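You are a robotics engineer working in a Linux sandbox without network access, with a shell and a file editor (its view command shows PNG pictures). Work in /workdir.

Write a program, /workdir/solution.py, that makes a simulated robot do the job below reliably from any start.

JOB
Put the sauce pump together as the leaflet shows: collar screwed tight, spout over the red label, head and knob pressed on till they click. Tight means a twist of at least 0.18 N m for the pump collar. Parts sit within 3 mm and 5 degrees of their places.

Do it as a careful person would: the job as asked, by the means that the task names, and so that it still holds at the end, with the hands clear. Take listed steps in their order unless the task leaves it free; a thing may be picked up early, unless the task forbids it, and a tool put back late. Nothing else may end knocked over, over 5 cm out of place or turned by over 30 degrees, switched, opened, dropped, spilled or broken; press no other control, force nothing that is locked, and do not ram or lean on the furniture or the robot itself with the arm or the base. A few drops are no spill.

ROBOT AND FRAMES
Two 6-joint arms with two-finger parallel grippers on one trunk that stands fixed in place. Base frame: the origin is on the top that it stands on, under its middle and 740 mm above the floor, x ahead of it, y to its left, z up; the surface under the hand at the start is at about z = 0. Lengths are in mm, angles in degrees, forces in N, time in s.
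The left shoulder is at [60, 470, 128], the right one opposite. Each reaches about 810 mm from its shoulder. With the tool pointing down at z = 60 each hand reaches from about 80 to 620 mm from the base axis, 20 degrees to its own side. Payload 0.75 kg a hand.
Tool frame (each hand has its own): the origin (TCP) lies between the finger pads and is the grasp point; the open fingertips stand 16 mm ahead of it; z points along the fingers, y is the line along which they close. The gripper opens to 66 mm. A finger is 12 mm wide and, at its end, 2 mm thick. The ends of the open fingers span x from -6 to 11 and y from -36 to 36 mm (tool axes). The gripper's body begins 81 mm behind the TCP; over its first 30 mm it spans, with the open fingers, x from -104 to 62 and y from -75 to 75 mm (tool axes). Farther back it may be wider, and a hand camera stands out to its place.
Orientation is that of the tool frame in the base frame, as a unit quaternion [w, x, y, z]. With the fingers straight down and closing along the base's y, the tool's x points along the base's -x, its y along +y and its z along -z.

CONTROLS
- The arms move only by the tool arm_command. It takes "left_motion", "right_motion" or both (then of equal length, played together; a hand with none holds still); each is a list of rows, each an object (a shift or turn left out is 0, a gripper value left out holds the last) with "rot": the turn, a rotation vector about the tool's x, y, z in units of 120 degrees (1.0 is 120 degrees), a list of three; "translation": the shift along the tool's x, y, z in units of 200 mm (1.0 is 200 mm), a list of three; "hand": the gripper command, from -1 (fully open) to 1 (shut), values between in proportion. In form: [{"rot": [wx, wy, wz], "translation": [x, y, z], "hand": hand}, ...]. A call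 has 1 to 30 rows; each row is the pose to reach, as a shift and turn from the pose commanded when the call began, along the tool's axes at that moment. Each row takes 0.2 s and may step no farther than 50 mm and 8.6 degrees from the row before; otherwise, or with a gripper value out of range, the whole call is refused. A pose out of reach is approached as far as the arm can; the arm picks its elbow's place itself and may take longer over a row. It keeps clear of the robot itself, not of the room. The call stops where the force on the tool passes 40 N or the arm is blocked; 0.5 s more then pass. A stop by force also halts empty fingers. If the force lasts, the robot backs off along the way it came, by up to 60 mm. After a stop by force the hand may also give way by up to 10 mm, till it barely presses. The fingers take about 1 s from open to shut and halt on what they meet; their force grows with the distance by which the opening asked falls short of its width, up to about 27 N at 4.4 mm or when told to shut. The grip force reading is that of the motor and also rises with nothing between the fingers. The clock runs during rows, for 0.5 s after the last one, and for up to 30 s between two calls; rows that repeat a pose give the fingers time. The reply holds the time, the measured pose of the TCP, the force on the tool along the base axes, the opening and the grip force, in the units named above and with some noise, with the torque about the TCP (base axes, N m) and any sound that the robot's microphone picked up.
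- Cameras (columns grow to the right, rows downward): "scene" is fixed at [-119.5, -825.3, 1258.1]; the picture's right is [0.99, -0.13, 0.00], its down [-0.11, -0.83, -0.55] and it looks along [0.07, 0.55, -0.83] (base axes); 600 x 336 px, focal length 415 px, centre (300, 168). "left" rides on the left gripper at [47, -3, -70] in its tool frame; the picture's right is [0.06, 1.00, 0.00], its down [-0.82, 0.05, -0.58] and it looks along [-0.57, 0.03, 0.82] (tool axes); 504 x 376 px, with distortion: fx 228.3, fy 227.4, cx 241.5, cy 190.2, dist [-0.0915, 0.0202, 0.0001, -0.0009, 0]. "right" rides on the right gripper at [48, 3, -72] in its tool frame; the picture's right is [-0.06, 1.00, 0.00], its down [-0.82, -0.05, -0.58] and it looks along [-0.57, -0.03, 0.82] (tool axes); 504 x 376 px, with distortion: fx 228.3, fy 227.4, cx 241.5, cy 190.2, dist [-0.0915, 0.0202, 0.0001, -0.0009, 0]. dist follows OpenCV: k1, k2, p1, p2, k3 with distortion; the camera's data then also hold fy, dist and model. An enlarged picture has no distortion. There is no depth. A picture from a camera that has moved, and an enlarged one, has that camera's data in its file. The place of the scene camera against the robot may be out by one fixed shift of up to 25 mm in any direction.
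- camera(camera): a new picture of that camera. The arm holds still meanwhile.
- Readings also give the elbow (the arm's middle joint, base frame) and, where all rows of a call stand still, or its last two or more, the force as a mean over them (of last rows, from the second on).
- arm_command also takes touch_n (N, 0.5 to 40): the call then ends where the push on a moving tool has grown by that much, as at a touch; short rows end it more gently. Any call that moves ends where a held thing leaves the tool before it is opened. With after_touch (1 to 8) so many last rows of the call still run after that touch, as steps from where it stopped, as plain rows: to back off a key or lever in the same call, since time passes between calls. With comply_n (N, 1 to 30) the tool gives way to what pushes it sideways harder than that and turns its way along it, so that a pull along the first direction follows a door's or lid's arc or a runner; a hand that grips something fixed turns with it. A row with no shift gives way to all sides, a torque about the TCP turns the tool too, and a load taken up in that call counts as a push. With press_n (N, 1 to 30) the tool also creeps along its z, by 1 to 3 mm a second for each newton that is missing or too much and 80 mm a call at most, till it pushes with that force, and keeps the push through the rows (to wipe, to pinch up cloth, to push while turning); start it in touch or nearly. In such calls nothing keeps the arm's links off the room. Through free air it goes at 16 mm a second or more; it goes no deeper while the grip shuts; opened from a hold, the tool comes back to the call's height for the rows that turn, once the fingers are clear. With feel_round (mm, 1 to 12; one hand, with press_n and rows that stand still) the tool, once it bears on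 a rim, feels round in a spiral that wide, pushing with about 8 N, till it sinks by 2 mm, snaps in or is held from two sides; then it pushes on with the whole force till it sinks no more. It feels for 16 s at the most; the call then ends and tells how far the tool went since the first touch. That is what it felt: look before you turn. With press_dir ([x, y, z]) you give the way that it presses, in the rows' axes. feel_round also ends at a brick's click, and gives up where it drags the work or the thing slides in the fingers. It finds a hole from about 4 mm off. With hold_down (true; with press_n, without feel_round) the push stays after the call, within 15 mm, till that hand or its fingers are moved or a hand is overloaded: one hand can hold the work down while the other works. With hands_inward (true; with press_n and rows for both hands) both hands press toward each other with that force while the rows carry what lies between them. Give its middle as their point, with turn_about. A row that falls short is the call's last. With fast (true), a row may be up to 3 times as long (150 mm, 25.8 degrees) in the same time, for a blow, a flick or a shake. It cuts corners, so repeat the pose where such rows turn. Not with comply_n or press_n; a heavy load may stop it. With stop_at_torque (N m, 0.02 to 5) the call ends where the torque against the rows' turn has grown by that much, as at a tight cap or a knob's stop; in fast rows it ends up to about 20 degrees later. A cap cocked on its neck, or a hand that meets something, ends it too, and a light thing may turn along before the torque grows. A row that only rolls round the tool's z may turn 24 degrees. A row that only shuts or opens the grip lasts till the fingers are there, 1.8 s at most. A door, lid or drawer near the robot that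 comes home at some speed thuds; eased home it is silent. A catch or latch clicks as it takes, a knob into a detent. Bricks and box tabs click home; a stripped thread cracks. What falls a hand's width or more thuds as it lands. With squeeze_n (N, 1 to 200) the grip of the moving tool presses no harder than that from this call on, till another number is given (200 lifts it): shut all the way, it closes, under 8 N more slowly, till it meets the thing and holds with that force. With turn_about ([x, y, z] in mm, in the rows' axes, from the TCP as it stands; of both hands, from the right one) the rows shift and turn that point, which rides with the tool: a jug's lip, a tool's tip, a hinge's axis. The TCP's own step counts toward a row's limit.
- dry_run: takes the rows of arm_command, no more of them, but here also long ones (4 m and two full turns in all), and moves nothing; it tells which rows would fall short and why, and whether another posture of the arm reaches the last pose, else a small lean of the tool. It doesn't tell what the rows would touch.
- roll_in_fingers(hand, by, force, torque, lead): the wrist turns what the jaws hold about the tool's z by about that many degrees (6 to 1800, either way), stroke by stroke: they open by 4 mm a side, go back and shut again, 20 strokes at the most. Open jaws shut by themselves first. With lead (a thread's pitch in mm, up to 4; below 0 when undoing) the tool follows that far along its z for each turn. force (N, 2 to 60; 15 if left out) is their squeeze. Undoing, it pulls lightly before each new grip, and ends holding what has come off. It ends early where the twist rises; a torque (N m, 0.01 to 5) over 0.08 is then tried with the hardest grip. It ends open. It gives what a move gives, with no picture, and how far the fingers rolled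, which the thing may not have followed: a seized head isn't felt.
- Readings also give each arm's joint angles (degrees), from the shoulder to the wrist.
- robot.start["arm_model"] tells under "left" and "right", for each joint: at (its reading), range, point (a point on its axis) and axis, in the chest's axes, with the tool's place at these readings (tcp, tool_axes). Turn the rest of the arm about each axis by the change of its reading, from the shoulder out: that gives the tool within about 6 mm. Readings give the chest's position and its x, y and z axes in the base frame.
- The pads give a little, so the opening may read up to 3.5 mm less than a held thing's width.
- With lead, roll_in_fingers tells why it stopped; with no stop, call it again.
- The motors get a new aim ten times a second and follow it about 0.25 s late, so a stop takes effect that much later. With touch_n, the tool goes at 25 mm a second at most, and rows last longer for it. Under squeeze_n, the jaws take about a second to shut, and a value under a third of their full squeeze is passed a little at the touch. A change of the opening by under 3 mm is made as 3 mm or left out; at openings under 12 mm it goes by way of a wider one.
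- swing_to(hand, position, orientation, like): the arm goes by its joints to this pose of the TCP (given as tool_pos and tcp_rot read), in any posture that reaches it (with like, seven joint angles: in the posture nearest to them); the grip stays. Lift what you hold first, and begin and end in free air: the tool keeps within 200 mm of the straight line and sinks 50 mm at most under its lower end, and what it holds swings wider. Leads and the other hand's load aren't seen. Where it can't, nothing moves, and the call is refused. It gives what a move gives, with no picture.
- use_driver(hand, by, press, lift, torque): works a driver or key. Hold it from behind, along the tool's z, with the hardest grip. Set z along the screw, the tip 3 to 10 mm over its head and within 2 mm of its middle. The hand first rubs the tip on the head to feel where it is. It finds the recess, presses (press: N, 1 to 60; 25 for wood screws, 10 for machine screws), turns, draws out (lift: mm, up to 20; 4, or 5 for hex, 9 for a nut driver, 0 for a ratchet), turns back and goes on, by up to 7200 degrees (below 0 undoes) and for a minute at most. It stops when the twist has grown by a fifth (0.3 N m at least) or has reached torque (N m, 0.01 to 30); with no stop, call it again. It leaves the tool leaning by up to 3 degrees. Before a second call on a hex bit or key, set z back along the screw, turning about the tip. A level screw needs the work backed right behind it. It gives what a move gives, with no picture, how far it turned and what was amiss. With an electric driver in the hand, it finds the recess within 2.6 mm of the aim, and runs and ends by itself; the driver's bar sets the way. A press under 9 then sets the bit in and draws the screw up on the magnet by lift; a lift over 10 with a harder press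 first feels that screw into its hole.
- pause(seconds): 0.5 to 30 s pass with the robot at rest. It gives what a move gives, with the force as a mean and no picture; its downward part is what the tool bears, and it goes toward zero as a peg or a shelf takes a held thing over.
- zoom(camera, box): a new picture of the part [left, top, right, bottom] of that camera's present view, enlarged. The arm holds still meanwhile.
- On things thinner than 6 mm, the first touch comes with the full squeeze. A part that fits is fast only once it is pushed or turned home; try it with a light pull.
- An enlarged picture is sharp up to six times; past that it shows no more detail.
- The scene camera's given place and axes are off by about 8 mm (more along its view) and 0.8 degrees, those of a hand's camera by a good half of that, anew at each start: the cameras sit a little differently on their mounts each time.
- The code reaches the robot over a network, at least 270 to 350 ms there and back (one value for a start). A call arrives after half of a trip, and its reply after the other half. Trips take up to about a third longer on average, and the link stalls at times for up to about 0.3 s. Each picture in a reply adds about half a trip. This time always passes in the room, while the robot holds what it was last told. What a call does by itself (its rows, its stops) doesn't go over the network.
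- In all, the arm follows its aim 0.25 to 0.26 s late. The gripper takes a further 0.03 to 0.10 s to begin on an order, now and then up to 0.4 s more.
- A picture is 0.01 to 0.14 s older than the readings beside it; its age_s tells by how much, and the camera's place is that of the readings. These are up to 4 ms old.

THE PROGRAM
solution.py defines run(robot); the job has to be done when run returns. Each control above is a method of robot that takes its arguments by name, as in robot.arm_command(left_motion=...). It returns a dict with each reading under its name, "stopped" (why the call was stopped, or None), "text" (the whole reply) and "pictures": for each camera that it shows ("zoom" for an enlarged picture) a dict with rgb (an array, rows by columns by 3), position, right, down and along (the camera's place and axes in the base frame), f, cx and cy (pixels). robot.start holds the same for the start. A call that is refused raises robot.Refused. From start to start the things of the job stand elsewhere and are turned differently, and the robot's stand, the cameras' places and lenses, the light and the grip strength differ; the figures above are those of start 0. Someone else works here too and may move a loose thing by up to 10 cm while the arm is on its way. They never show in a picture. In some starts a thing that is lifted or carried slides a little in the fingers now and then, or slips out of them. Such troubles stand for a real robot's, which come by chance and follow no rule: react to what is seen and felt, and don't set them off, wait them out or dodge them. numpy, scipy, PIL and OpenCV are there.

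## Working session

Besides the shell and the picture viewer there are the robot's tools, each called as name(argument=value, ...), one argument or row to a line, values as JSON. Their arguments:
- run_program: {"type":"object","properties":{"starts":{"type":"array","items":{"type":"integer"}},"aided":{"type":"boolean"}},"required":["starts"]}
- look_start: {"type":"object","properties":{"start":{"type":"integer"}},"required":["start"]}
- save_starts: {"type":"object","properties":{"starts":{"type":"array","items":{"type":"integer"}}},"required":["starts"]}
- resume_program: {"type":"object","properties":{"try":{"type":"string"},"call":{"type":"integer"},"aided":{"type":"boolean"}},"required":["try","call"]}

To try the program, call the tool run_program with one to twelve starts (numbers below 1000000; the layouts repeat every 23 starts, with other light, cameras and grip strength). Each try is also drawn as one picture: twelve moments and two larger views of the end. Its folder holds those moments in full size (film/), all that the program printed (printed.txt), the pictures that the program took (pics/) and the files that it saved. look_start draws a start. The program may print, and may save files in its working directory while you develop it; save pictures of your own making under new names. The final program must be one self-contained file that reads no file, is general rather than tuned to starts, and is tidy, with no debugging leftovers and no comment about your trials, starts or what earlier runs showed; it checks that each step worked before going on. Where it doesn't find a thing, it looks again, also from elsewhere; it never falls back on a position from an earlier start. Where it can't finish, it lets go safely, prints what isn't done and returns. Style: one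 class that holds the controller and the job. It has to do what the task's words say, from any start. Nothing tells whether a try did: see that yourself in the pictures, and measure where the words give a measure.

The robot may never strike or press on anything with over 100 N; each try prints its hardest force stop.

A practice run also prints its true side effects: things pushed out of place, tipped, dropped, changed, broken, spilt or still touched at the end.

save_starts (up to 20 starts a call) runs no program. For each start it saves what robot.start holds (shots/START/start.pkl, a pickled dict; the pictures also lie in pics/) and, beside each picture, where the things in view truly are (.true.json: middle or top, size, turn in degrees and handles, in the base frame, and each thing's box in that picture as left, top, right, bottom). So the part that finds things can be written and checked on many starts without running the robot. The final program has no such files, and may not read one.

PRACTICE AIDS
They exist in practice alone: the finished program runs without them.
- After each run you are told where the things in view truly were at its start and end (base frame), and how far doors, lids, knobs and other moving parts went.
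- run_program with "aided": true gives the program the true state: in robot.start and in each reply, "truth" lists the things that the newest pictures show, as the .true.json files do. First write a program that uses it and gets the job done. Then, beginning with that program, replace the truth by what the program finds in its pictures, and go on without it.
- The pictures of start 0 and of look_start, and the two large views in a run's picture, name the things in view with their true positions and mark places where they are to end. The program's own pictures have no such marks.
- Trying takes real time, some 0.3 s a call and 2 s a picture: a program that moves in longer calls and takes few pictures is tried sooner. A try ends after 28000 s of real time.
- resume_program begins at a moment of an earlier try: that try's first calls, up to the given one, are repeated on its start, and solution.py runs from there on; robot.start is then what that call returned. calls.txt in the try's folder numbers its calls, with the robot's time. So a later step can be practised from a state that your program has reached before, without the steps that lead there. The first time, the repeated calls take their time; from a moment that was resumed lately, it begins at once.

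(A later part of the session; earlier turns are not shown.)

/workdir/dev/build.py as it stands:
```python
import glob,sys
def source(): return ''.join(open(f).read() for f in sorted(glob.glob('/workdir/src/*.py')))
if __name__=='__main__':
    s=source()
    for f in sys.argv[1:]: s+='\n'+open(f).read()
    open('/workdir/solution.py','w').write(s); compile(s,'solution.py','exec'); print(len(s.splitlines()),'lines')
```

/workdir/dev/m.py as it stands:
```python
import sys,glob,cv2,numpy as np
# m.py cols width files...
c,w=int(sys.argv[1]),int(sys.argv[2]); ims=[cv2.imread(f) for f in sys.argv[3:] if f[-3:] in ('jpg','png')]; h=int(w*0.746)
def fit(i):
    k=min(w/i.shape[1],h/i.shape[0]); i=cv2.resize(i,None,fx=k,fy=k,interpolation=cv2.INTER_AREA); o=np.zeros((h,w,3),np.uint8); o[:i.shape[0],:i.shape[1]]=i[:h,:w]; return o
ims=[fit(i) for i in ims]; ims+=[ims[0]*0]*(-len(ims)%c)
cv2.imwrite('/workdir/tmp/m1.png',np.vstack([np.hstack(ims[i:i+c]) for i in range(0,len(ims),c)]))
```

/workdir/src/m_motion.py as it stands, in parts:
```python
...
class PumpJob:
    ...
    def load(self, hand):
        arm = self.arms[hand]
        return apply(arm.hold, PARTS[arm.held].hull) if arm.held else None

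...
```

View /workdir/tmp/m1.png

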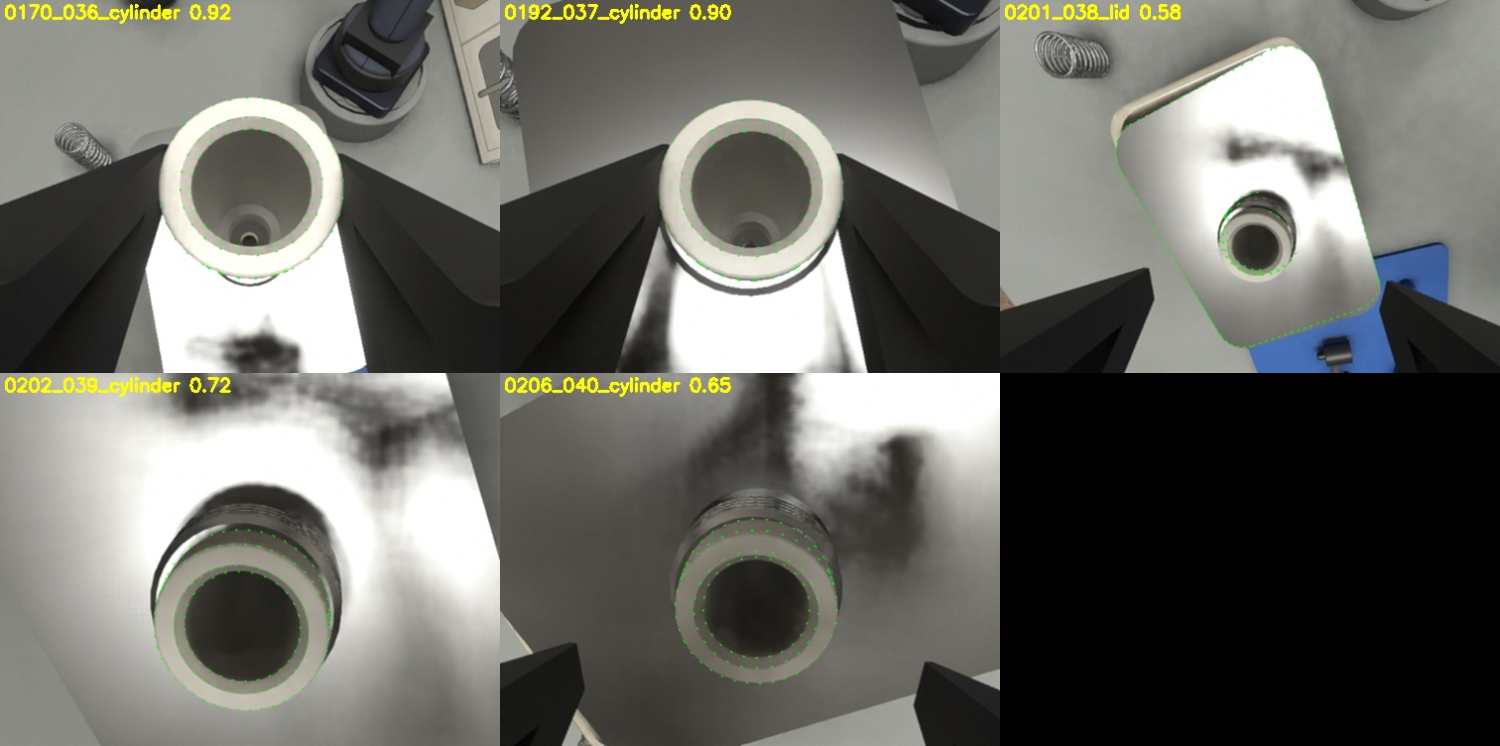

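resume_program(
  try="029_start44",
  call=193,
  aided=true,
)

```text
start 44: the program ran to its end; ended at 430 s after 0 calls; force stops 1, the hardest at 59 N; side effects: sauce pump lid is still touched; sauce pump cylinder is still touched; picture: runs/030_start44/film.png
truly, at the start (base frame, mm): sauce crock middle [179.0, 6.0, 60.0], turned 46.0 degrees; crock lid middle [-151.0, -176.0, 23.0], turned 48.0 degrees; pump cylinder middle [90.0, 350.0, 64.0], turned 65.0 degrees; valve ball middle [298.0, 90.0, 23.0], turned 47.0 degrees; pump spring middle [181.0, -146.0, 31.0], turned 131.0 degrees; pump piston middle [73.0, 249.0, 43.0], turned -105.0 degrees; portion ring middle [245.0, 139.0, 15.0], turned 47.0 degrees; pump collar middle [23.0, -209.0, 19.0], turned 68.0 degrees; spout head middle [321.0, 194.0, 18.0], turned 45.0 degrees; pump knob middle [-90.0, -336.0, 17.0], turned -141.0 degrees; blue peg board middle [287.0, 184.0, 27.0], turned 47.0 degrees; glass cloth middle [397.0, 453.0, 24.0], its own corners [[373.0, 357.0, 13.0], [314.0, 478.0, 1.0], [406.0, 472.0, 58.0], [549.0, 420.0, 2.0]], 25% lying open
truly, at the end (base frame, mm): sauce crock middle [183.0, -2.0, 60.0], turned 52.0 degrees; crock lid middle [186.0, 5.0, 133.0], turned 55.0 degrees; valve ball middle [298.0, 90.0, 23.0], turned 47.0 degrees; pump spring middle [181.0, -146.0, 31.0], turned 131.0 degrees; pump piston middle [73.0, 249.0, 43.0], turned -105.0 degrees; portion ring middle [245.0, 139.0, 15.0], turned 47.0 degrees; pump collar middle [23.0, -209.0, 19.0], turned 68.0 degrees; spout head middle [321.0, 194.0, 18.0], turned 45.0 degrees; pump knob middle [-90.0, -336.0, 17.0], turned -141.0 degrees; blue peg board middle [287.0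, 184.0, 27.0], turned 47.0 degrees; blue lid board middle [-120.0, -204.0, 8.0], turned 48.0 degrees; sauce pump leaflet middle [-223.0, 57.0, 133.0], turned 43.0 degrees
clock: 429.4
left_tool_pos: [187.8, 7.8, 154.0]
left_tcp_rot: [-0.357, -0.253, 0.892, -0.118]
left_ft_force: [3.9, -3.6, 6.8]
left_wrist_torque: [0.28, 0.16, -0.05]
left_finger_gap: 36.8
left_gripper_force: 33.0
left_joint angles: [57.7, 21.9, 0.0, 85.0, 45.8, 76.8, 76.8]
left_elbow: [149.1, 329.1, 384.0]
right_tool_pos: [300.3, -469.8, 326.8]
right_tcp_rot: [-0.007, 0.002, 1.0, -0.003]
right_ft_force: [0.9, -0.1, -0.6]
right_wrist_torque: [-0.01, 0.04, -0.02]
right_finger_gap: 65.5
right_gripper_force: 0.1
right_joint angles: [0.4, -18.9, 0.0, 90.4, -0.4, 109.4, 0.4]
right_elbow: [19.1, -469.9, 431.0]
left joints allow a turn about the tool's z of: [250.0, -90.0]
chest position: [0.0, 0.1, 128.0]
chest axes: [[1.0, 0.0, 0.0], [0.0, 1.0, 0.0], [0.0, 0.0, 1.0]]
stops so far: 1, the hardest at 59 N
stopped in row 1 (left hand): the force on the tool passed its limit at 59 N (the readings are from after the stop); the commanded pose is now the measured one
```

```bash
cd /workdir && cat > solution.py <<'E'
def show(tag,r):
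    t={a['name'].split()[-1]:(a['centre'],a['tilt']) for a in (r.get('truth') or []) if any(k in a['name'] for k in('crock','cylinder'))} if isinstance(r.get('truth'),list) else {a['name'].split()[-1]:(a['centre'],a['tilt']) for a in r.get('truth',{}).get('things',[]) if any(k in a['name'] for k in('crock','cylinder'))}
    print(tag,r.get('clock'),r.get('left_tool_pos'),r.get('left_ft_force'),r.get('left_finger_gap'),r['stopped'],t)
def run(robot):
    show('p',robot.pause(seconds=0.5))
    show('p',robot.pause(seconds=1))
    show('p',robot.pause(seconds=2))
    show('c',robot.camera(camera='scene'))
    show('m',robot.arm_command(left_motion=[{'translation':[0,0,0]}]*4))
    show('m',robot.arm_command(left_motion=[{'translation':[-0.025,0,-0.025]}]*4))
E
```

```text
(no output)
```

resume_program(
  try="029_start44",
  call=192,
  aided=true,
)

```text
start 44: the program ran to its end; ended at 438 s after 6 calls; force stops 1, the hardest at 59 N; side effects: sauce pump lid is still touched; sauce pump cylinder is still touched; picture: runs/031_start44/film.png
truly, at the start (base frame, mm): sauce crock middle [179.0, 6.0, 60.0], turned 46.0 degrees; crock lid middle [-151.0, -176.0, 23.0], turned 48.0 degrees; pump cylinder middle [90.0, 350.0, 64.0], turned 65.0 degrees; valve ball middle [298.0, 90.0, 23.0], turned 47.0 degrees; pump spring middle [181.0, -146.0, 31.0], turned 131.0 degrees; pump piston middle [73.0, 249.0, 43.0], turned -105.0 degrees; portion ring middle [245.0, 139.0, 15.0], turned 47.0 degrees; pump collar middle [23.0, -209.0, 19.0], turned 68.0 degrees; spout head middle [321.0, 194.0, 18.0], turned 45.0 degrees; pump knob middle [-90.0, -336.0, 17.0], turned -141.0 degrees; blue peg board middle [287.0, 184.0, 27.0], turned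 47.0 degrees; glass cloth middle [397.0, 453.0, 24.0], its own corners [[373.0, 357.0, 13.0], [314.0, 478.0, 1.0], [406.0, 472.0, 58.0], [549.0, 420.0, 2.0]], 25% lying open
truly, at the end (base frame, mm): sauce crock middle [183.0, -2.0, 60.0], turned 52.0 degrees; crock lid middle [185.0, 6.0, 133.0], turned 55.0 degrees; pump cylinder middle [186.0, 5.0, 97.0], turned 106.0 degrees; valve ball middle [298.0, 90.0, 23.0], turned 47.0 degrees; pump spring middle [181.0, -146.0, 31.0], turned 131.0 degrees; pump piston middle [73.0, 249.0, 43.0], turned -105.0 degrees; portion ring middle [245.0, 139.0, 15.0], turned 47.0 degrees; pump collar middle [23.0, -209.0, 19.0], turned 68.0 degrees; spout head middle [321.0, 194.0, 18.0], turned 45.0 degrees; pump knob middle [-90.0, -336.0, 17.0], turned -141.0 degrees; blue peg board middle [287.0, 184.0, 27.0], turned 47.0 degrees; blue lid board middle [-120.0, -204.0, 8.0], turned 48.0 degrees; sauce pump leaflet middle [-223.0, 57.0, 133.0], turned 43.0 degrees
p 429.4 [187.8, 8.0, 154.0] [4.1, -4.6, 6.6] 36.8 stopped (left hand): the force on the tool passed its limit at 59 N (the readings are from after the stop); the commanded pose is now the measured one {'crock': ([183.0, -2.0, 60.0], 0), 'lid': ([186.0, 5.0, 133.0], 3), 'cylinder': ([187.0, 5.0, 97.0], 1)}
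p 431.2 [187.6, 8.0, 154.2] [3.4, -3.0, 6.7] 36.8 None {'crock': ([183.0, -2.0, 60.0], 0), 'lid': ([186.0, 5.0, 133.0], 3), 'cylinder': ([187.0, 5.0, 97.0], 1)}
p 434.1 [187.4, 8.0, 154.3] [4.2, -3.2, 5.3] 36.8 None {'crock': ([183.0, -2.0, 60.0], 0), 'lid': ([186.0, 5.0, 133.0], 3), 'cylinder': ([186.0, 5.0, 97.0], 1)}
c None None None None None {'crock': ([183.0, -2.0, 60.0], 0), 'lid': ([186.0, 5.0, 133.0], 3), 'cylinder': ([186.0, 5.0, 97.0], 1)}
m 436.2 [187.3, 8.0, 154.5] [4.5, -3.1, 6.2] 36.8 None {'crock': ([183.0, -2.0, 60.0], 0), 'lid': ([185.0, 5.0, 133.0], 3), 'cylinder': ([186.0, 5.0, 97.0], 1)}
m 437.9 [187.2, 8.2, 154.7] [-1.3, -1.5, 3.6] 36.8 None {'crock': ([183.0, -2.0, 60.0], 0), 'lid': ([185.0, 5.0, 133.0], 3), 'cylinder': ([186.0, 5.0, 97.0], 1)}
```

```bash
cd /workdir && cat > solution.py <<'E'
def show(tag,r):
    t=r.get('truth'); t=t if isinstance(t,list) else t['things']
    t={a['name'].split()[-1]:(a['centre'],a['yaw'],a['tilt']) for a in t if any(k in a['name'] for k in('cylinder',))}
    print(tag,r.get('clock'),r.get('left_tool_pos'),r.get('left_finger_gap'),r['stopped'],t)
def run(robot):
    for k in range(9): show('p',robot.pause(seconds=5))
E
```

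```text
(no output)
```

resume_program(
  try="029_start44",
  call=183,
  aided=true,
)

```text
start 44: the program ran to its end; ended at 446 s after 9 calls; force stops 0; side effects: sauce pump cylinder is still touched; picture: runs/032_start44/film.png
truly, at the start (base frame, mm): sauce crock middle [179.0, 6.0, 60.0], turned 46.0 degrees; crock lid middle [-151.0, -176.0, 23.0], turned 48.0 degrees; pump cylinder middle [90.0, 350.0, 64.0], turned 65.0 degrees; valve ball middle [298.0, 90.0, 23.0], turned 47.0 degrees; pump spring middle [181.0, -146.0, 31.0], turned 131.0 degrees; pump piston middle [73.0, 249.0, 43.0], turned -105.0 degrees; portion ring middle [245.0, 139.0, 15.0], turned 47.0 degrees; pump collar middle [23.0, -209.0, 19.0], turned 68.0 degrees; spout head middle [321.0, 194.0, 18.0], turned 45.0 degrees; pump knob middle [-90.0, -336.0, 17.0], turned -141.0 degrees; blue peg board middle [287.0, 184.0, 27.0], turned 47.0 degrees; glass cloth middle [397.0, 453.0, 24.0], its own corners [[373.0, 357.0, 13.0], [314.0, 478.0, 1.0], [406.0, 472.0, 58.0], [549.0, 420.0, 2.0]], 25% lying open
truly, at the end (base frame, mm): sauce crock middle [179.0, 7.0, 60.0], turned 46.0 degrees; crock lid middle [178.0, 7.0, 127.0], turned 46.0 degrees; valve ball middle [298.0, 90.0, 23.0], turned 47.0 degrees; pump spring middle [181.0, -146.0, 31.0], turned 131.0 degrees; pump piston middle [73.0, 249.0, 43.0], turned -105.0 degrees; portion ring middle [245.0, 139.0, 15.0], turned 47.0 degrees; pump collar middle [23.0, -209.0, 19.0], turned 68.0 degrees; spout head middle [321.0, 194.0, 18.0], turned 45.0 degrees; pump knob middle [-90.0, -336.0, 17.0], turned -141.0 degrees; blue peg board middle [287.0, 184.0, 27.0], turned 47.0 degrees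; blue lid board middle [-120.0, -204.0, 8.0], turned 48.0 degrees; sauce pump leaflet middle [-223.0, 57.0, 133.0], turned 43.0 degrees
p 399.3 [181.9, 10.4, 148.1] 37.5 None {'cylinder': ([178.0, 7.0, 91.0], 97.0, 0)}
p 405.2 [181.9, 10.5, 148.4] 37.5 None {'cylinder': ([178.0, 7.0, 91.0], 97.0, 0)}
p 411.0 [181.9, 10.5, 148.6] 37.5 None {'cylinder': ([178.0, 7.0, 92.0], 97.0, 0)}
p 416.8 [181.9, 10.5, 148.7] 37.5 None {'cylinder': ([178.0, 7.0, 92.0], 97.0, 0)}
p 422.8 [181.9, 10.5, 148.9] 37.5 None {'cylinder': ([178.0, 7.0, 92.0], 97.0, 0)}
p 428.6 [181.8, 10.7, 148.9] 37.5 None {'cylinder': ([178.0, 7.0, 92.0], 97.0, 0)}
p 434.5 [181.8, 10.7, 149.0] 37.5 None {'cylinder': ([178.0, 7.0, 92.0], 97.0, 0)}
p 440.3 [181.8, 10.7, 149.0] 37.5 None {'cylinder': ([178.0, 7.0, 92.0], 97.0, 0)}
p 446.1 [181.8, 10.7, 149.1] 37.5 None {'cylinder': ([178.0, 7.0, 92.0], 97.0, 0)}
```

resume_program(
  try="029_start44",
  call=189,
  aided=true,
)

```text
start 44: the program ran to its end; ended at 470 s after 9 calls; force stops 0; side effects: sauce pump lid is still touched; sauce pump cylinder is still touched; picture: runs/033_start44/film.png
truly, at the start (base frame, mm): sauce crock middle [179.0, 6.0, 60.0], turned 46.0 degrees; crock lid middle [-151.0, -176.0, 23.0], turned 48.0 degrees; pump cylinder middle [90.0, 350.0, 64.0], turned 65.0 degrees; valve ball middle [298.0, 90.0, 23.0], turned 47.0 degrees; pump spring middle [181.0, -146.0, 31.0], turned 131.0 degrees; pump piston middle [73.0, 249.0, 43.0], turned -105.0 degrees; portion ring middle [245.0, 139.0, 15.0], turned 47.0 degrees; pump collar middle [23.0, -209.0, 19.0], turned 68.0 degrees; spout head middle [321.0, 194.0, 18.0], turned 45.0 degrees; pump knob middle [-90.0, -336.0, 17.0],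 turned -141.0 degrees; blue peg board middle [287.0, 184.0, 27.0], turned 47.0 degrees; glass cloth middle [397.0, 453.0, 24.0], its own corners [[373.0, 357.0, 13.0], [314.0, 478.0, 1.0], [406.0, 472.0, 58.0], [549.0, 420.0, 2.0]], 25% lying open
truly, at the end (base frame, mm): sauce crock middle [178.0, 6.0, 60.0], turned 47.0 degrees; crock lid middle [179.0, 6.0, 127.0], turned 47.0 degrees; pump cylinder middle [180.0, 6.0, 90.0], turned 101.0 degrees; valve ball middle [298.0, 90.0, 23.0], turned 47.0 degrees; pump spring middle [181.0, -146.0, 31.0], turned 131.0 degrees; pump piston middle [73.0, 249.0, 43.0], turned -105.0 degrees; portion ring middle [245.0, 139.0, 15.0], turned 47.0 degrees; pump collar middle [23.0, -209.0, 19.0], turned 68.0 degrees; spout head middle [321.0, 194.0, 18.0], turned 45.0 degrees; pump knob middle [-90.0, -336.0, 17.0], turned -141.0 degrees; blue peg board middle [287.0, 184.0, 27.0], turned 47.0 degrees; blue lid board middle [-120.0, -204.0, 8.0], turned 48.0 degrees; sauce pump leaflet middle [-223.0, 57.0, 133.0], turned 43.0 degrees
p 423.5 [182.3, 9.2, 147.1] 37.5 None {'cylinder': ([180.0, 7.0, 90.0], 100.0, 1)}
p 429.3 [182.3, 9.3, 147.1] 37.5 None {'cylinder': ([180.0, 7.0, 90.0], 100.0, 1)}
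p 435.2 [182.3, 9.3, 147.1] 37.5 None {'cylinder': ([180.0, 6.0, 90.0], 101.0, 1)}
p 441.0 [182.3, 9.3, 147.1] 37.5 None {'cylinder': ([180.0, 6.0, 90.0], 101.0, 1)}
p 446.8 [182.3, 9.3, 147.1] 37.5 None {'cylinder': ([180.0, 6.0, 90.0], 101.0, 1)}
p 452.6 [182.3, 9.3, 147.1] 37.5 None {'cylinder': ([180.0, 6.0, 90.0], 101.0, 1)}
p 458.5 [182.3, 9.3, 147.1] 37.5 None {'cylinder': ([180.0, 6.0, 90.0], 101.0, 1)}
p 464.3 [182.3, 9.3, 147.1] 37.5 None {'cylinder': ([180.0, 6.0, 90.0], 101.0, 1)}
p 470.2 [182.3, 9.3, 147.1] 37.5 None {'cylinder': ([180.0, 6.0, 90.0], 101.0, 1)}
```

```bash
cd /workdir && grep -n "^look\|spring" runs/029_start46/log.txt | awk 'NR<45' | cut -c1-150; echo ...; tail -22 runs/029_start46/log.txt | cut -c1-170
```

```text
64:  fit 104 spring scene 0.08/0.02 564 moved [ 0.1  1.5  0.1 -0.  -0.  -0.9] tilt 90.0 vs truth [326.1 293.6  -0.5] 90
65:  fit 105 spring scene 0.08/0.01 497 moved [ 0.1 -1.6 -0.1 -0.  -0.   0.1] tilt 90.0 vs truth [340.2 323.1  -0.6] 90
66:  fit 106 spring scene 0.08/0.03 486 moved [-0.3 -2.  -0.1 -0.   0.  -1.9] tilt 90.0 vs truth [336.9 248.8  -0.6] 90
67:  fit 107 spring scene 0.51/0.51 504 moved [ 3.5  0.7 -0.2 -0.   0.   5.7] tilt 90.0 vs truth [ 1.1  1.1 -0.8] 90
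68:  fit 108 spring scene 0.09/0.05 558 moved [-2.6  4.7  0.3 -0.  -0.  -0. ] tilt 0.0 vs truth [334.9 251.9  19.3] 90
69:  fit 109 spring scene 0.17/0.12 508 moved [-0.7 -0.3  0.  -0.   0.  -0.7] tilt 90.0 vs truth [14.3 21.7 -0.5] 90
74:  fit 126 spring left 0.05/0.00 599 moved [ 1.6  3.3 -0.  -0.   0.   0.1] tilt 90.0 vs truth [ 67.9 -25.7  -0.5] 90
75:look [ 60. 100.   0.] left ['spring']
76:  fit 133 spring left 0.16/0.12 909 moved [ 0.6  3.2 -0.1  0.   0.  -1.1] tilt 90.0 vs truth [11.4 -8.5 -0.7] 90
77:look [   0. -120.    0.] right ['spring']
78:look [240.   0.   0.] right ['spring']
79:look [-100. -260.    0.] right ['spring']
80:look [100.   0.   0.] left ['spring']
81:look [320. 100.   0.] left ['spring']
82:look [-100.    0.    0.] right ['spring']
83:  fit 172 spring right 0.11/0.04 737 moved [ 0.7 -2.  -0.3  0.  -0.   0.8] tilt 90.0 vs truth [-137.9 -150.7   -0.8] 90
84:look [-220. -200.    0.] right ['spring']
85:look [-140. -360.    0.] right ['spring']
86:look [320. 380.   0.] left ['spring']
94:  ERR spring [-21.0, 116.0, 12.0] 90 None 
183:  fit 361 spring scene 0.08/0.02 561 moved [-0.3 -1.1 -0.  -0.  -0.  -0. ] tilt 90.0 vs truth [389.3 262.3  -0.6] 90
184:  fit 362 spring scene 0.08/0.01 499 moved [ 0.1 -1.8 -0.1  0.   0.   0.3] tilt 90.0 vs truth [405.3 293.   -0.6] 90
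185:  fit 363 spring scene 0.07/0.02 455 moved [ 3.7  2.2 -0.1  0.  -0.   0.8] tilt 90.0 vs truth [406.  223.6  -0.6] 90
186:  fit 364 spring scene 0.47/0.47 492 moved [-2.4  3.7  0.3 -0.  -0.  -0.8] tilt 90.0 vs truth [ 0.8  0.9 -0.3] 90
187:  fit 365 spring scene 0.09/0.04 558 moved [-2.6  5.   0.3 -0.  -0.  -0. ] tilt 0.0 vs truth [399.9 222.1  19.3] 90
188:  fit 366 spring scene 0.32/0.32 485 moved [-5.3  3.2  1.6  4.4 -1.4  7.3] tilt 94.4 vs truth [1.8 0.2 1.1] 90
189:look [ 100. -100.    0.] right ['spring']
190:look [ -20. -120.    0.] right ['spring']
191:look [280.  20.   0.] right ['spring']
192:look [-100. -260.    0.] right ['spring']
193:look [ 0. 60.  0.] left ['spring']
194:  fit 395 spring left 0.47/0.47 824 moved [-7.1 -2.1  0.6 -0.1 -0.  -3.4] tilt 89.9 vs truth [0.4 0.5 0. ] 90
195:look [ 140. -120.    0.] right ['spring']
196:look [120.  40.   0.] right ['spring']
197:look [-120.  -40.    0.] right ['spring']
198:  fit 413 spring right 0.11/0.06 799 moved [ 0.8 -1.7 -0.1  0.  -0.   0.2] tilt 90.0 vs truth [-136.8 -142.2   -0.7] 90
199:look [320. 380.   0.] left ['spring']
200:look [-140. -400.    0.] right ['spring']
201:TROUBLE the spring is nowhere to be seen
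204:  fit 450 spring scene 0.05/0.01 548 moved [-1.4 -1.8 -0.   0.  -0.   0.8] tilt 90.0 vs truth [384.6 270.1  -0.6] 90
205:  fit 451 spring scene 0.08/0.01 541 moved [-0.1  3.1  0.1 -0.  -0.   2.9] tilt 90.0 vs truth [390.9 241.1  -0.4] 90
206:  fit 452 spring scene 0.08/0.02 464 moved [ 1.7 -3.4 -0.2  0.   0.  -0.9] tilt 90.0 vs truth [409.2 302.5  -0.8] 90
207:  fit 453 spring scene 0.47/0.47 492 moved [-2.4  3.7  0.3 -0.  -0.  -0.8] tilt 90.0 vs truth [ 0.8  0.9 -0.3] 90
208:  fit 454 spring scene 0.08/0.03 558 moved [-2.8  4.8  0.3  0.  -0.  -0.1] tilt 0.0 vs truth [399.8 222.   19.3] 90
...
  fit 1224 spring left 0.41/0.41 723 moved [ -6.5   5.9   0.5  -1.2  -0.9 -13.4] tilt 88.6 vs truth [-0.2  3.4 -0. ] 90
look [140. -80.   0.] left ['spring']
look [-100.  -80.    0.] right ['spring']
  fit 1239 spring right 0.08/0.06 1010 moved [ 2.7 -1.7 -0.3  0.  -0.   1.9] tilt 90.0 vs truth [-140.3 -148.6   -0.9] 90
look [120.  20.   0.] left ['spring']
  fit 1248 spring left 0.73/0.46 554 moved [ -2.5  -9.2  -5.9  15.7 -15.3   1. ] tilt 21.9 vs truth [200.  -43.7  21.1] 90
  fit 1253 spring left 0.09/0.02 510 moved [-2.1 -1.5  0.1 -0.  -0.  -0.4] tilt 21.9 vs truth [197.9 -45.3  21.2] 90
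look [320. 380.   0.] left ['spring']
look [-140. -400.    0.] right ['spring']
look [-220. -140.    0.] right ['spring']
look [320. 140.   0.] left ['spring']
look [  60. -200.    0.] right ['spring']
look [440. -20.   0.] right ['spring']
look [120. 160.   0.] left ['spring']
  fit 1301 spring left 0.67/0.67 643 moved [  5.1  -5.3  -1.  -15.4 -13.6   0.1] tilt 20.6 vs truth [197.4 -30.9  26. ] 90
  fit 1306 spring left 0.68/0.67 476 moved [10.9 -8.4 -2.7 -0.5 22.7 -9.5] tilt 19.6 vs truth [208.3 -39.3  23.3] 90
grip spring left (30, 44, 0) 44 1.16
  fit 1311 spring left 0.07/0.01 538 moved [-8.1 -1.  -0.2  0.   0.   0. ] tilt 19.6 vs truth [200.1 -40.3  23.1] 90
TROUBLE the spring is not where it was
cpu 477 mem 653
STATE 1311_trouble call 1311
END
```

```bash
cd /workdir && python3 dev/m.py 3 500 runs/029_start46/fits/{0364,0395,1224,1248,1301,1306}*.jpg; cat > tmp/d7.py <<'E'
import pickle,json,glob,numpy as np
for L in range(23):
    T={}
    for st in (L,L+23):
        for f in glob.glob(f'shots/{st}/**/*.true.json',recursive=True):
            t=json.load(open(f)); t=t if isinstance(t,list) else t['things']
            for a in t: T[a['name']]=a
    R=np.array([[1,1],[-1,1]])/2**.5
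    a=T.get('sauce pump leaflet')
    others=[(R@b['centre'][:2])[1] for n,b in T.items() if not any(k in n for k in('leaflet','cloth','board'))]
    print(L,a and ((R@a['centre'][:2]).round(),a['size'],a['yaw'],a['tilt'],a['foot_top_z']),round(max(others)),round(min(others)))
E
python3 tmp/d7.py
```

```text
0 None 158 -173
1 None 90 -233
2 None 164 -271
3 None 112 -263
4 None 165 -226
5 None 28 -191
6 None 172 -208
7 None 110 -180
8 None 23 -173
9 None 100 -235
10 None 153 -132
11 None 175 -163
12 None 32 -310
13 None 6 -305
14 None 105 -314
15 None 71 -206
16 None 131 -211
17 None 93 -165
18 None 40 -225
19 None 26 -251
20 None 74 -206
21 None 184 -231
22 None 167 -225
```

View /workdir/tmp/m1.png

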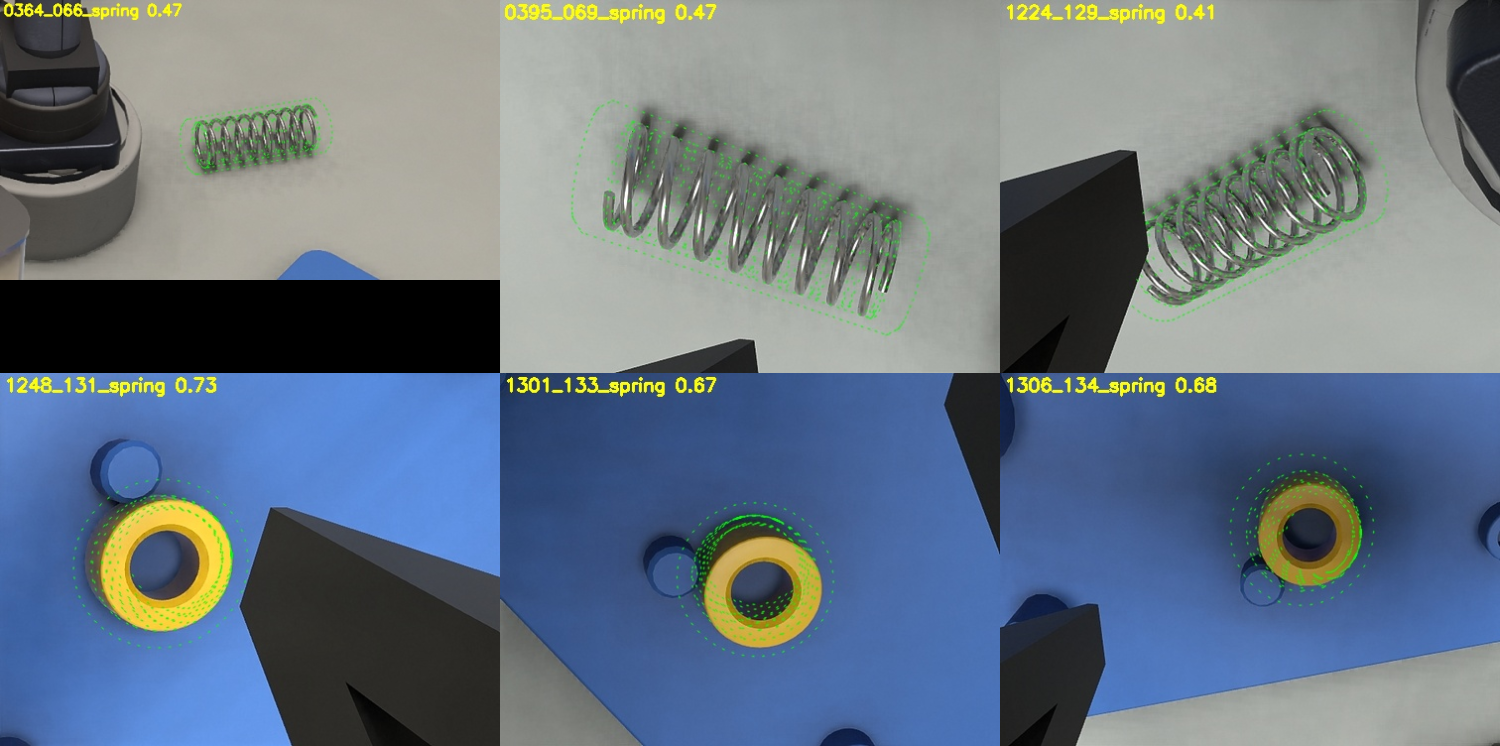

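View /workdir/runs/029_start46/film.png

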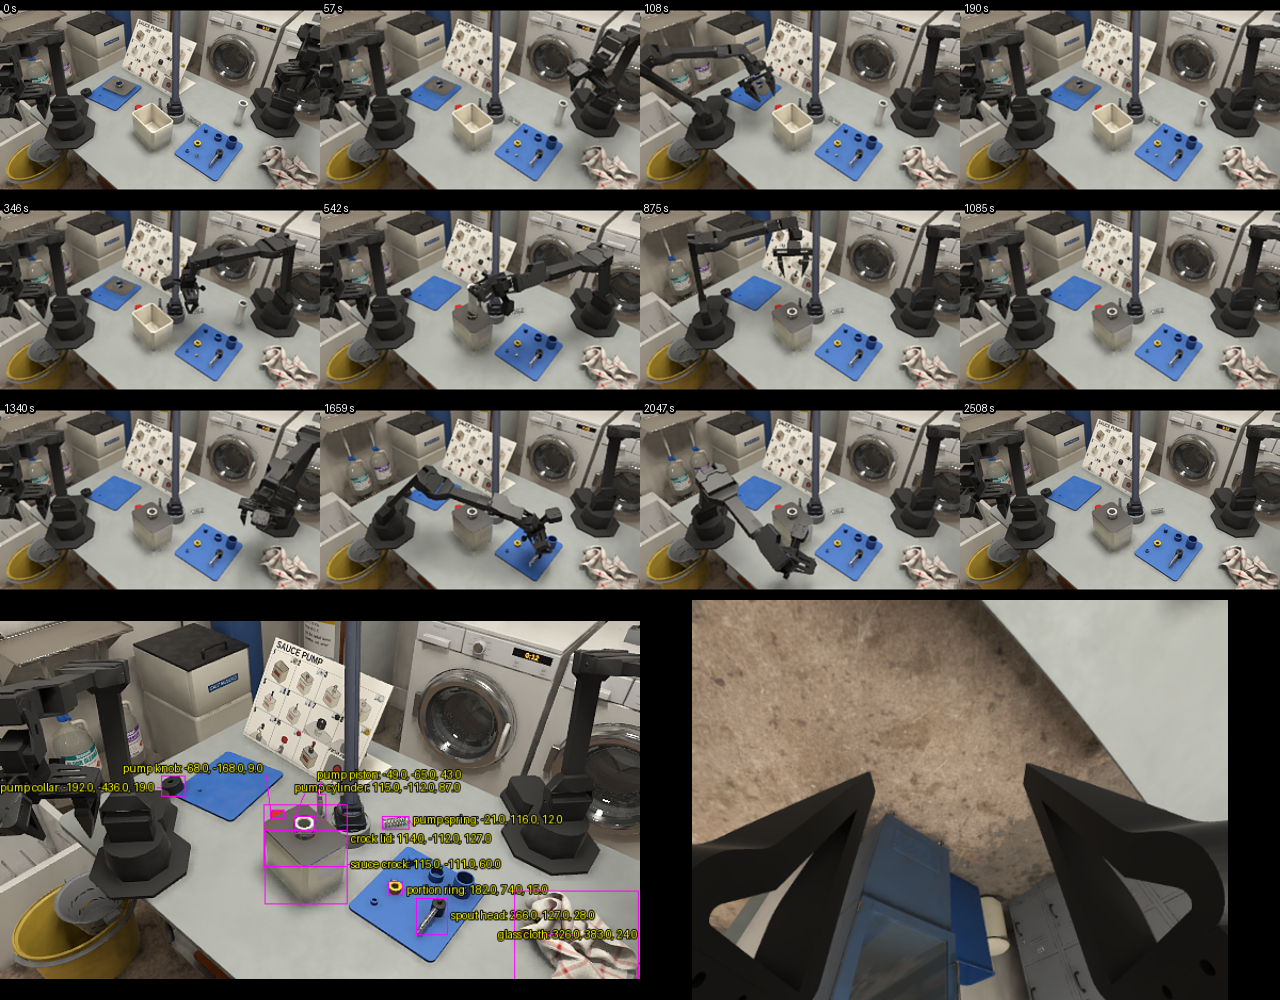

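```bash
cd /workdir && cat > tmp/d7.py <<'E'
import sys; sys.path.insert(0,'dev')
from lib import *
R=np.array([[1,1],[-1,1]])/2**.5; seen={}
for d in sorted(glob.glob('runs/*')):
    fs=sorted(glob.glob(d+'/state_*.pkl'))
    if not fs: continue
    try: t=pickle.load(open(fs[-1],'rb'))[1]
    except Exception: continue
    a=t.get('sauce pump leaflet'); L=int(d.split('start')[1])%23
    if a and L not in seen: seen[L]=1; print(L,(R@a['centre'][:2]).round(),a['size'],a['yaw'],a['tilt'],a['foot_top_z'],'crock',(R@t['sauce crock']['centre'][:2]).round())
E
python3 tmp/d7.py; python3 dev/m.py 4 450 $(for s in 0 1 2 4 6 9 10 11 14 16 19 21; do ls shots/$s/pics/*scene.png | head -1; done)
```

```text
6 [-76. 247.] [420.0, 193.0, 265.0] 48.0 0 [0.0, 265.0] crock [144. -70.]
13 [-139.  203.] [420.0, 193.0, 265.0] 43.0 0 [0.0, 265.0] crock [ 116. -112.]
5 [-135.  214.] [420.0, 193.0, 265.0] 37.0 0 [0.0, 265.0] crock [ 127. -139.]
0 [-288.  212.] [420.0, 193.0, 265.0] 41.0 0 [0.0, 265.0] crock [   1. -160.]
12 [-131.  235.] [420.0, 193.0, 265.0] 45.0 0 [0.0, 265.0] crock [ 136. -126.]
1 [-149.  193.] [420.0, 193.0, 265.0] 44.0 0 [0.0, 265.0] crock [ 131. -139.]
4 [-66. 236.] [420.0, 193.0, 265.0] 42.0 0 [0.0, 265.0] crock [171. -96.]
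14 [-58. 238.] [420.0, 193.0, 265.0] 48.0 0 [0.0, 265.0] crock [205. -98.]
21 [-117.  198.] [420.0, 193.0, 265.0] 43.0 0 [0.0, 265.0] crock [ 131. -122.]
```

View /workdir/tmp/m1.png

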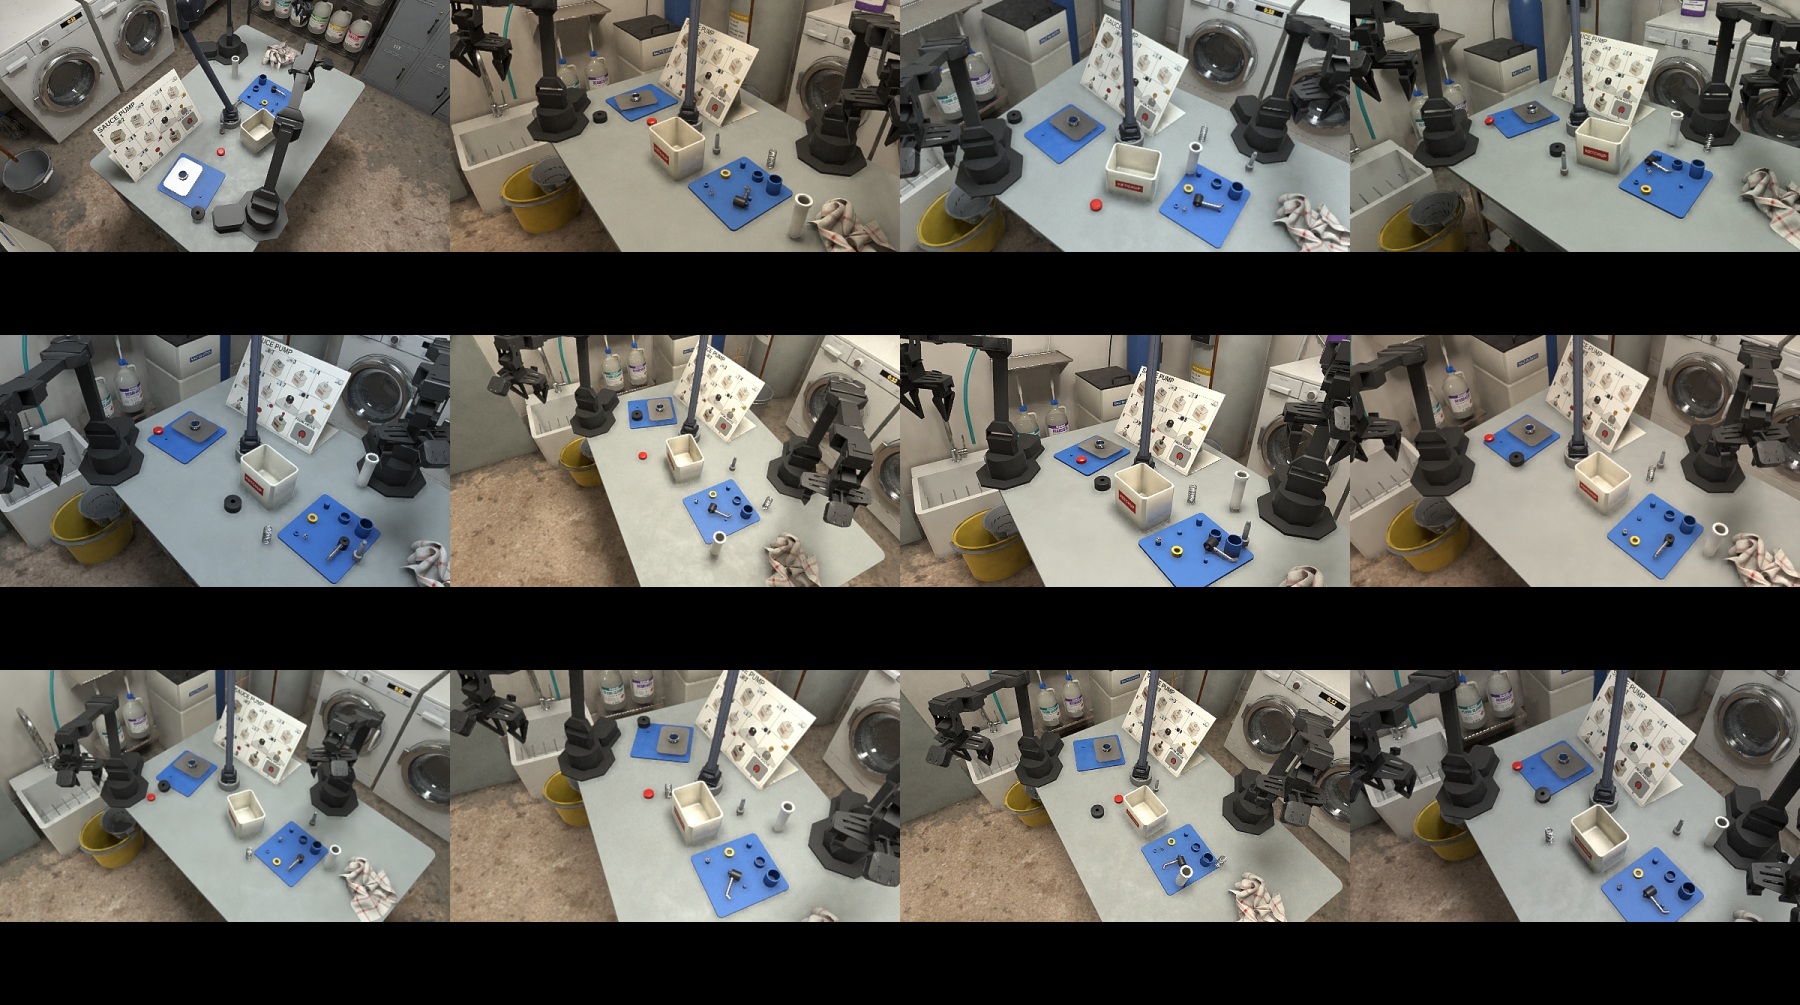

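```bash
cd /workdir && python3 - <<'E'
import resource,glob
m=lambda:resource.getrusage(0).ru_maxrss>>10
print(m())
import numpy,cv2; print(m())
import scipy.optimize,scipy.spatial; print(m())
import sys; sys.path.insert(0,'dev')
from lib import *; print(m())
import collections
print(collections.Counter((cv2.imread(f).shape,f.split('_')[-1]) for f in sorted(glob.glob('runs/029_start27/pics/*.png'))[:90]))
E
ls runs/029_start27/pics | wc -l; grep -c "" runs/029_start27/calls.txt; awk '{print $4}' runs/029_start27/calls.txt | sort | uniq -c; grep "^cpu" runs/029_start27/log.txt | tr '\n' ' '; grep -c "  dry" runs/029_*/log.txt; grep -h "SHORT" runs/029_*/log.txt | cut -c1-220 | head; grep -h "  dry" runs/029_*/log.txt | grep -v body | cut -c1-200 | head -5
```

```text
11
42
89
111
Counter({((336, 600, 3), 'zoom.png'): 50, ((376, 504, 3), 'zoom.png'): 18, ((376, 504, 3), 'left.png'): 10, ((376, 504, 3), 'right.png'): 10, ((336, 600, 3), 'scene.png'): 2})
450
788
    400 arm_command
     19 camera
    166 dry_run
    203 zoom
cpu 127 mem 715 cpu 131 mem 715 cpu 141 mem 715 cpu 163 mem 715 cpu 172 mem 715 cpu 176 mem 715 cpu 182 mem 715 cpu 189 mem 715 cpu 196 mem 715 cpu 208 mem 715 runs/029_start27/log.txt:13
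runs/029_start37/log.txt:0
runs/029_start44/log.txt:0
runs/029_start46/log.txt:2
```

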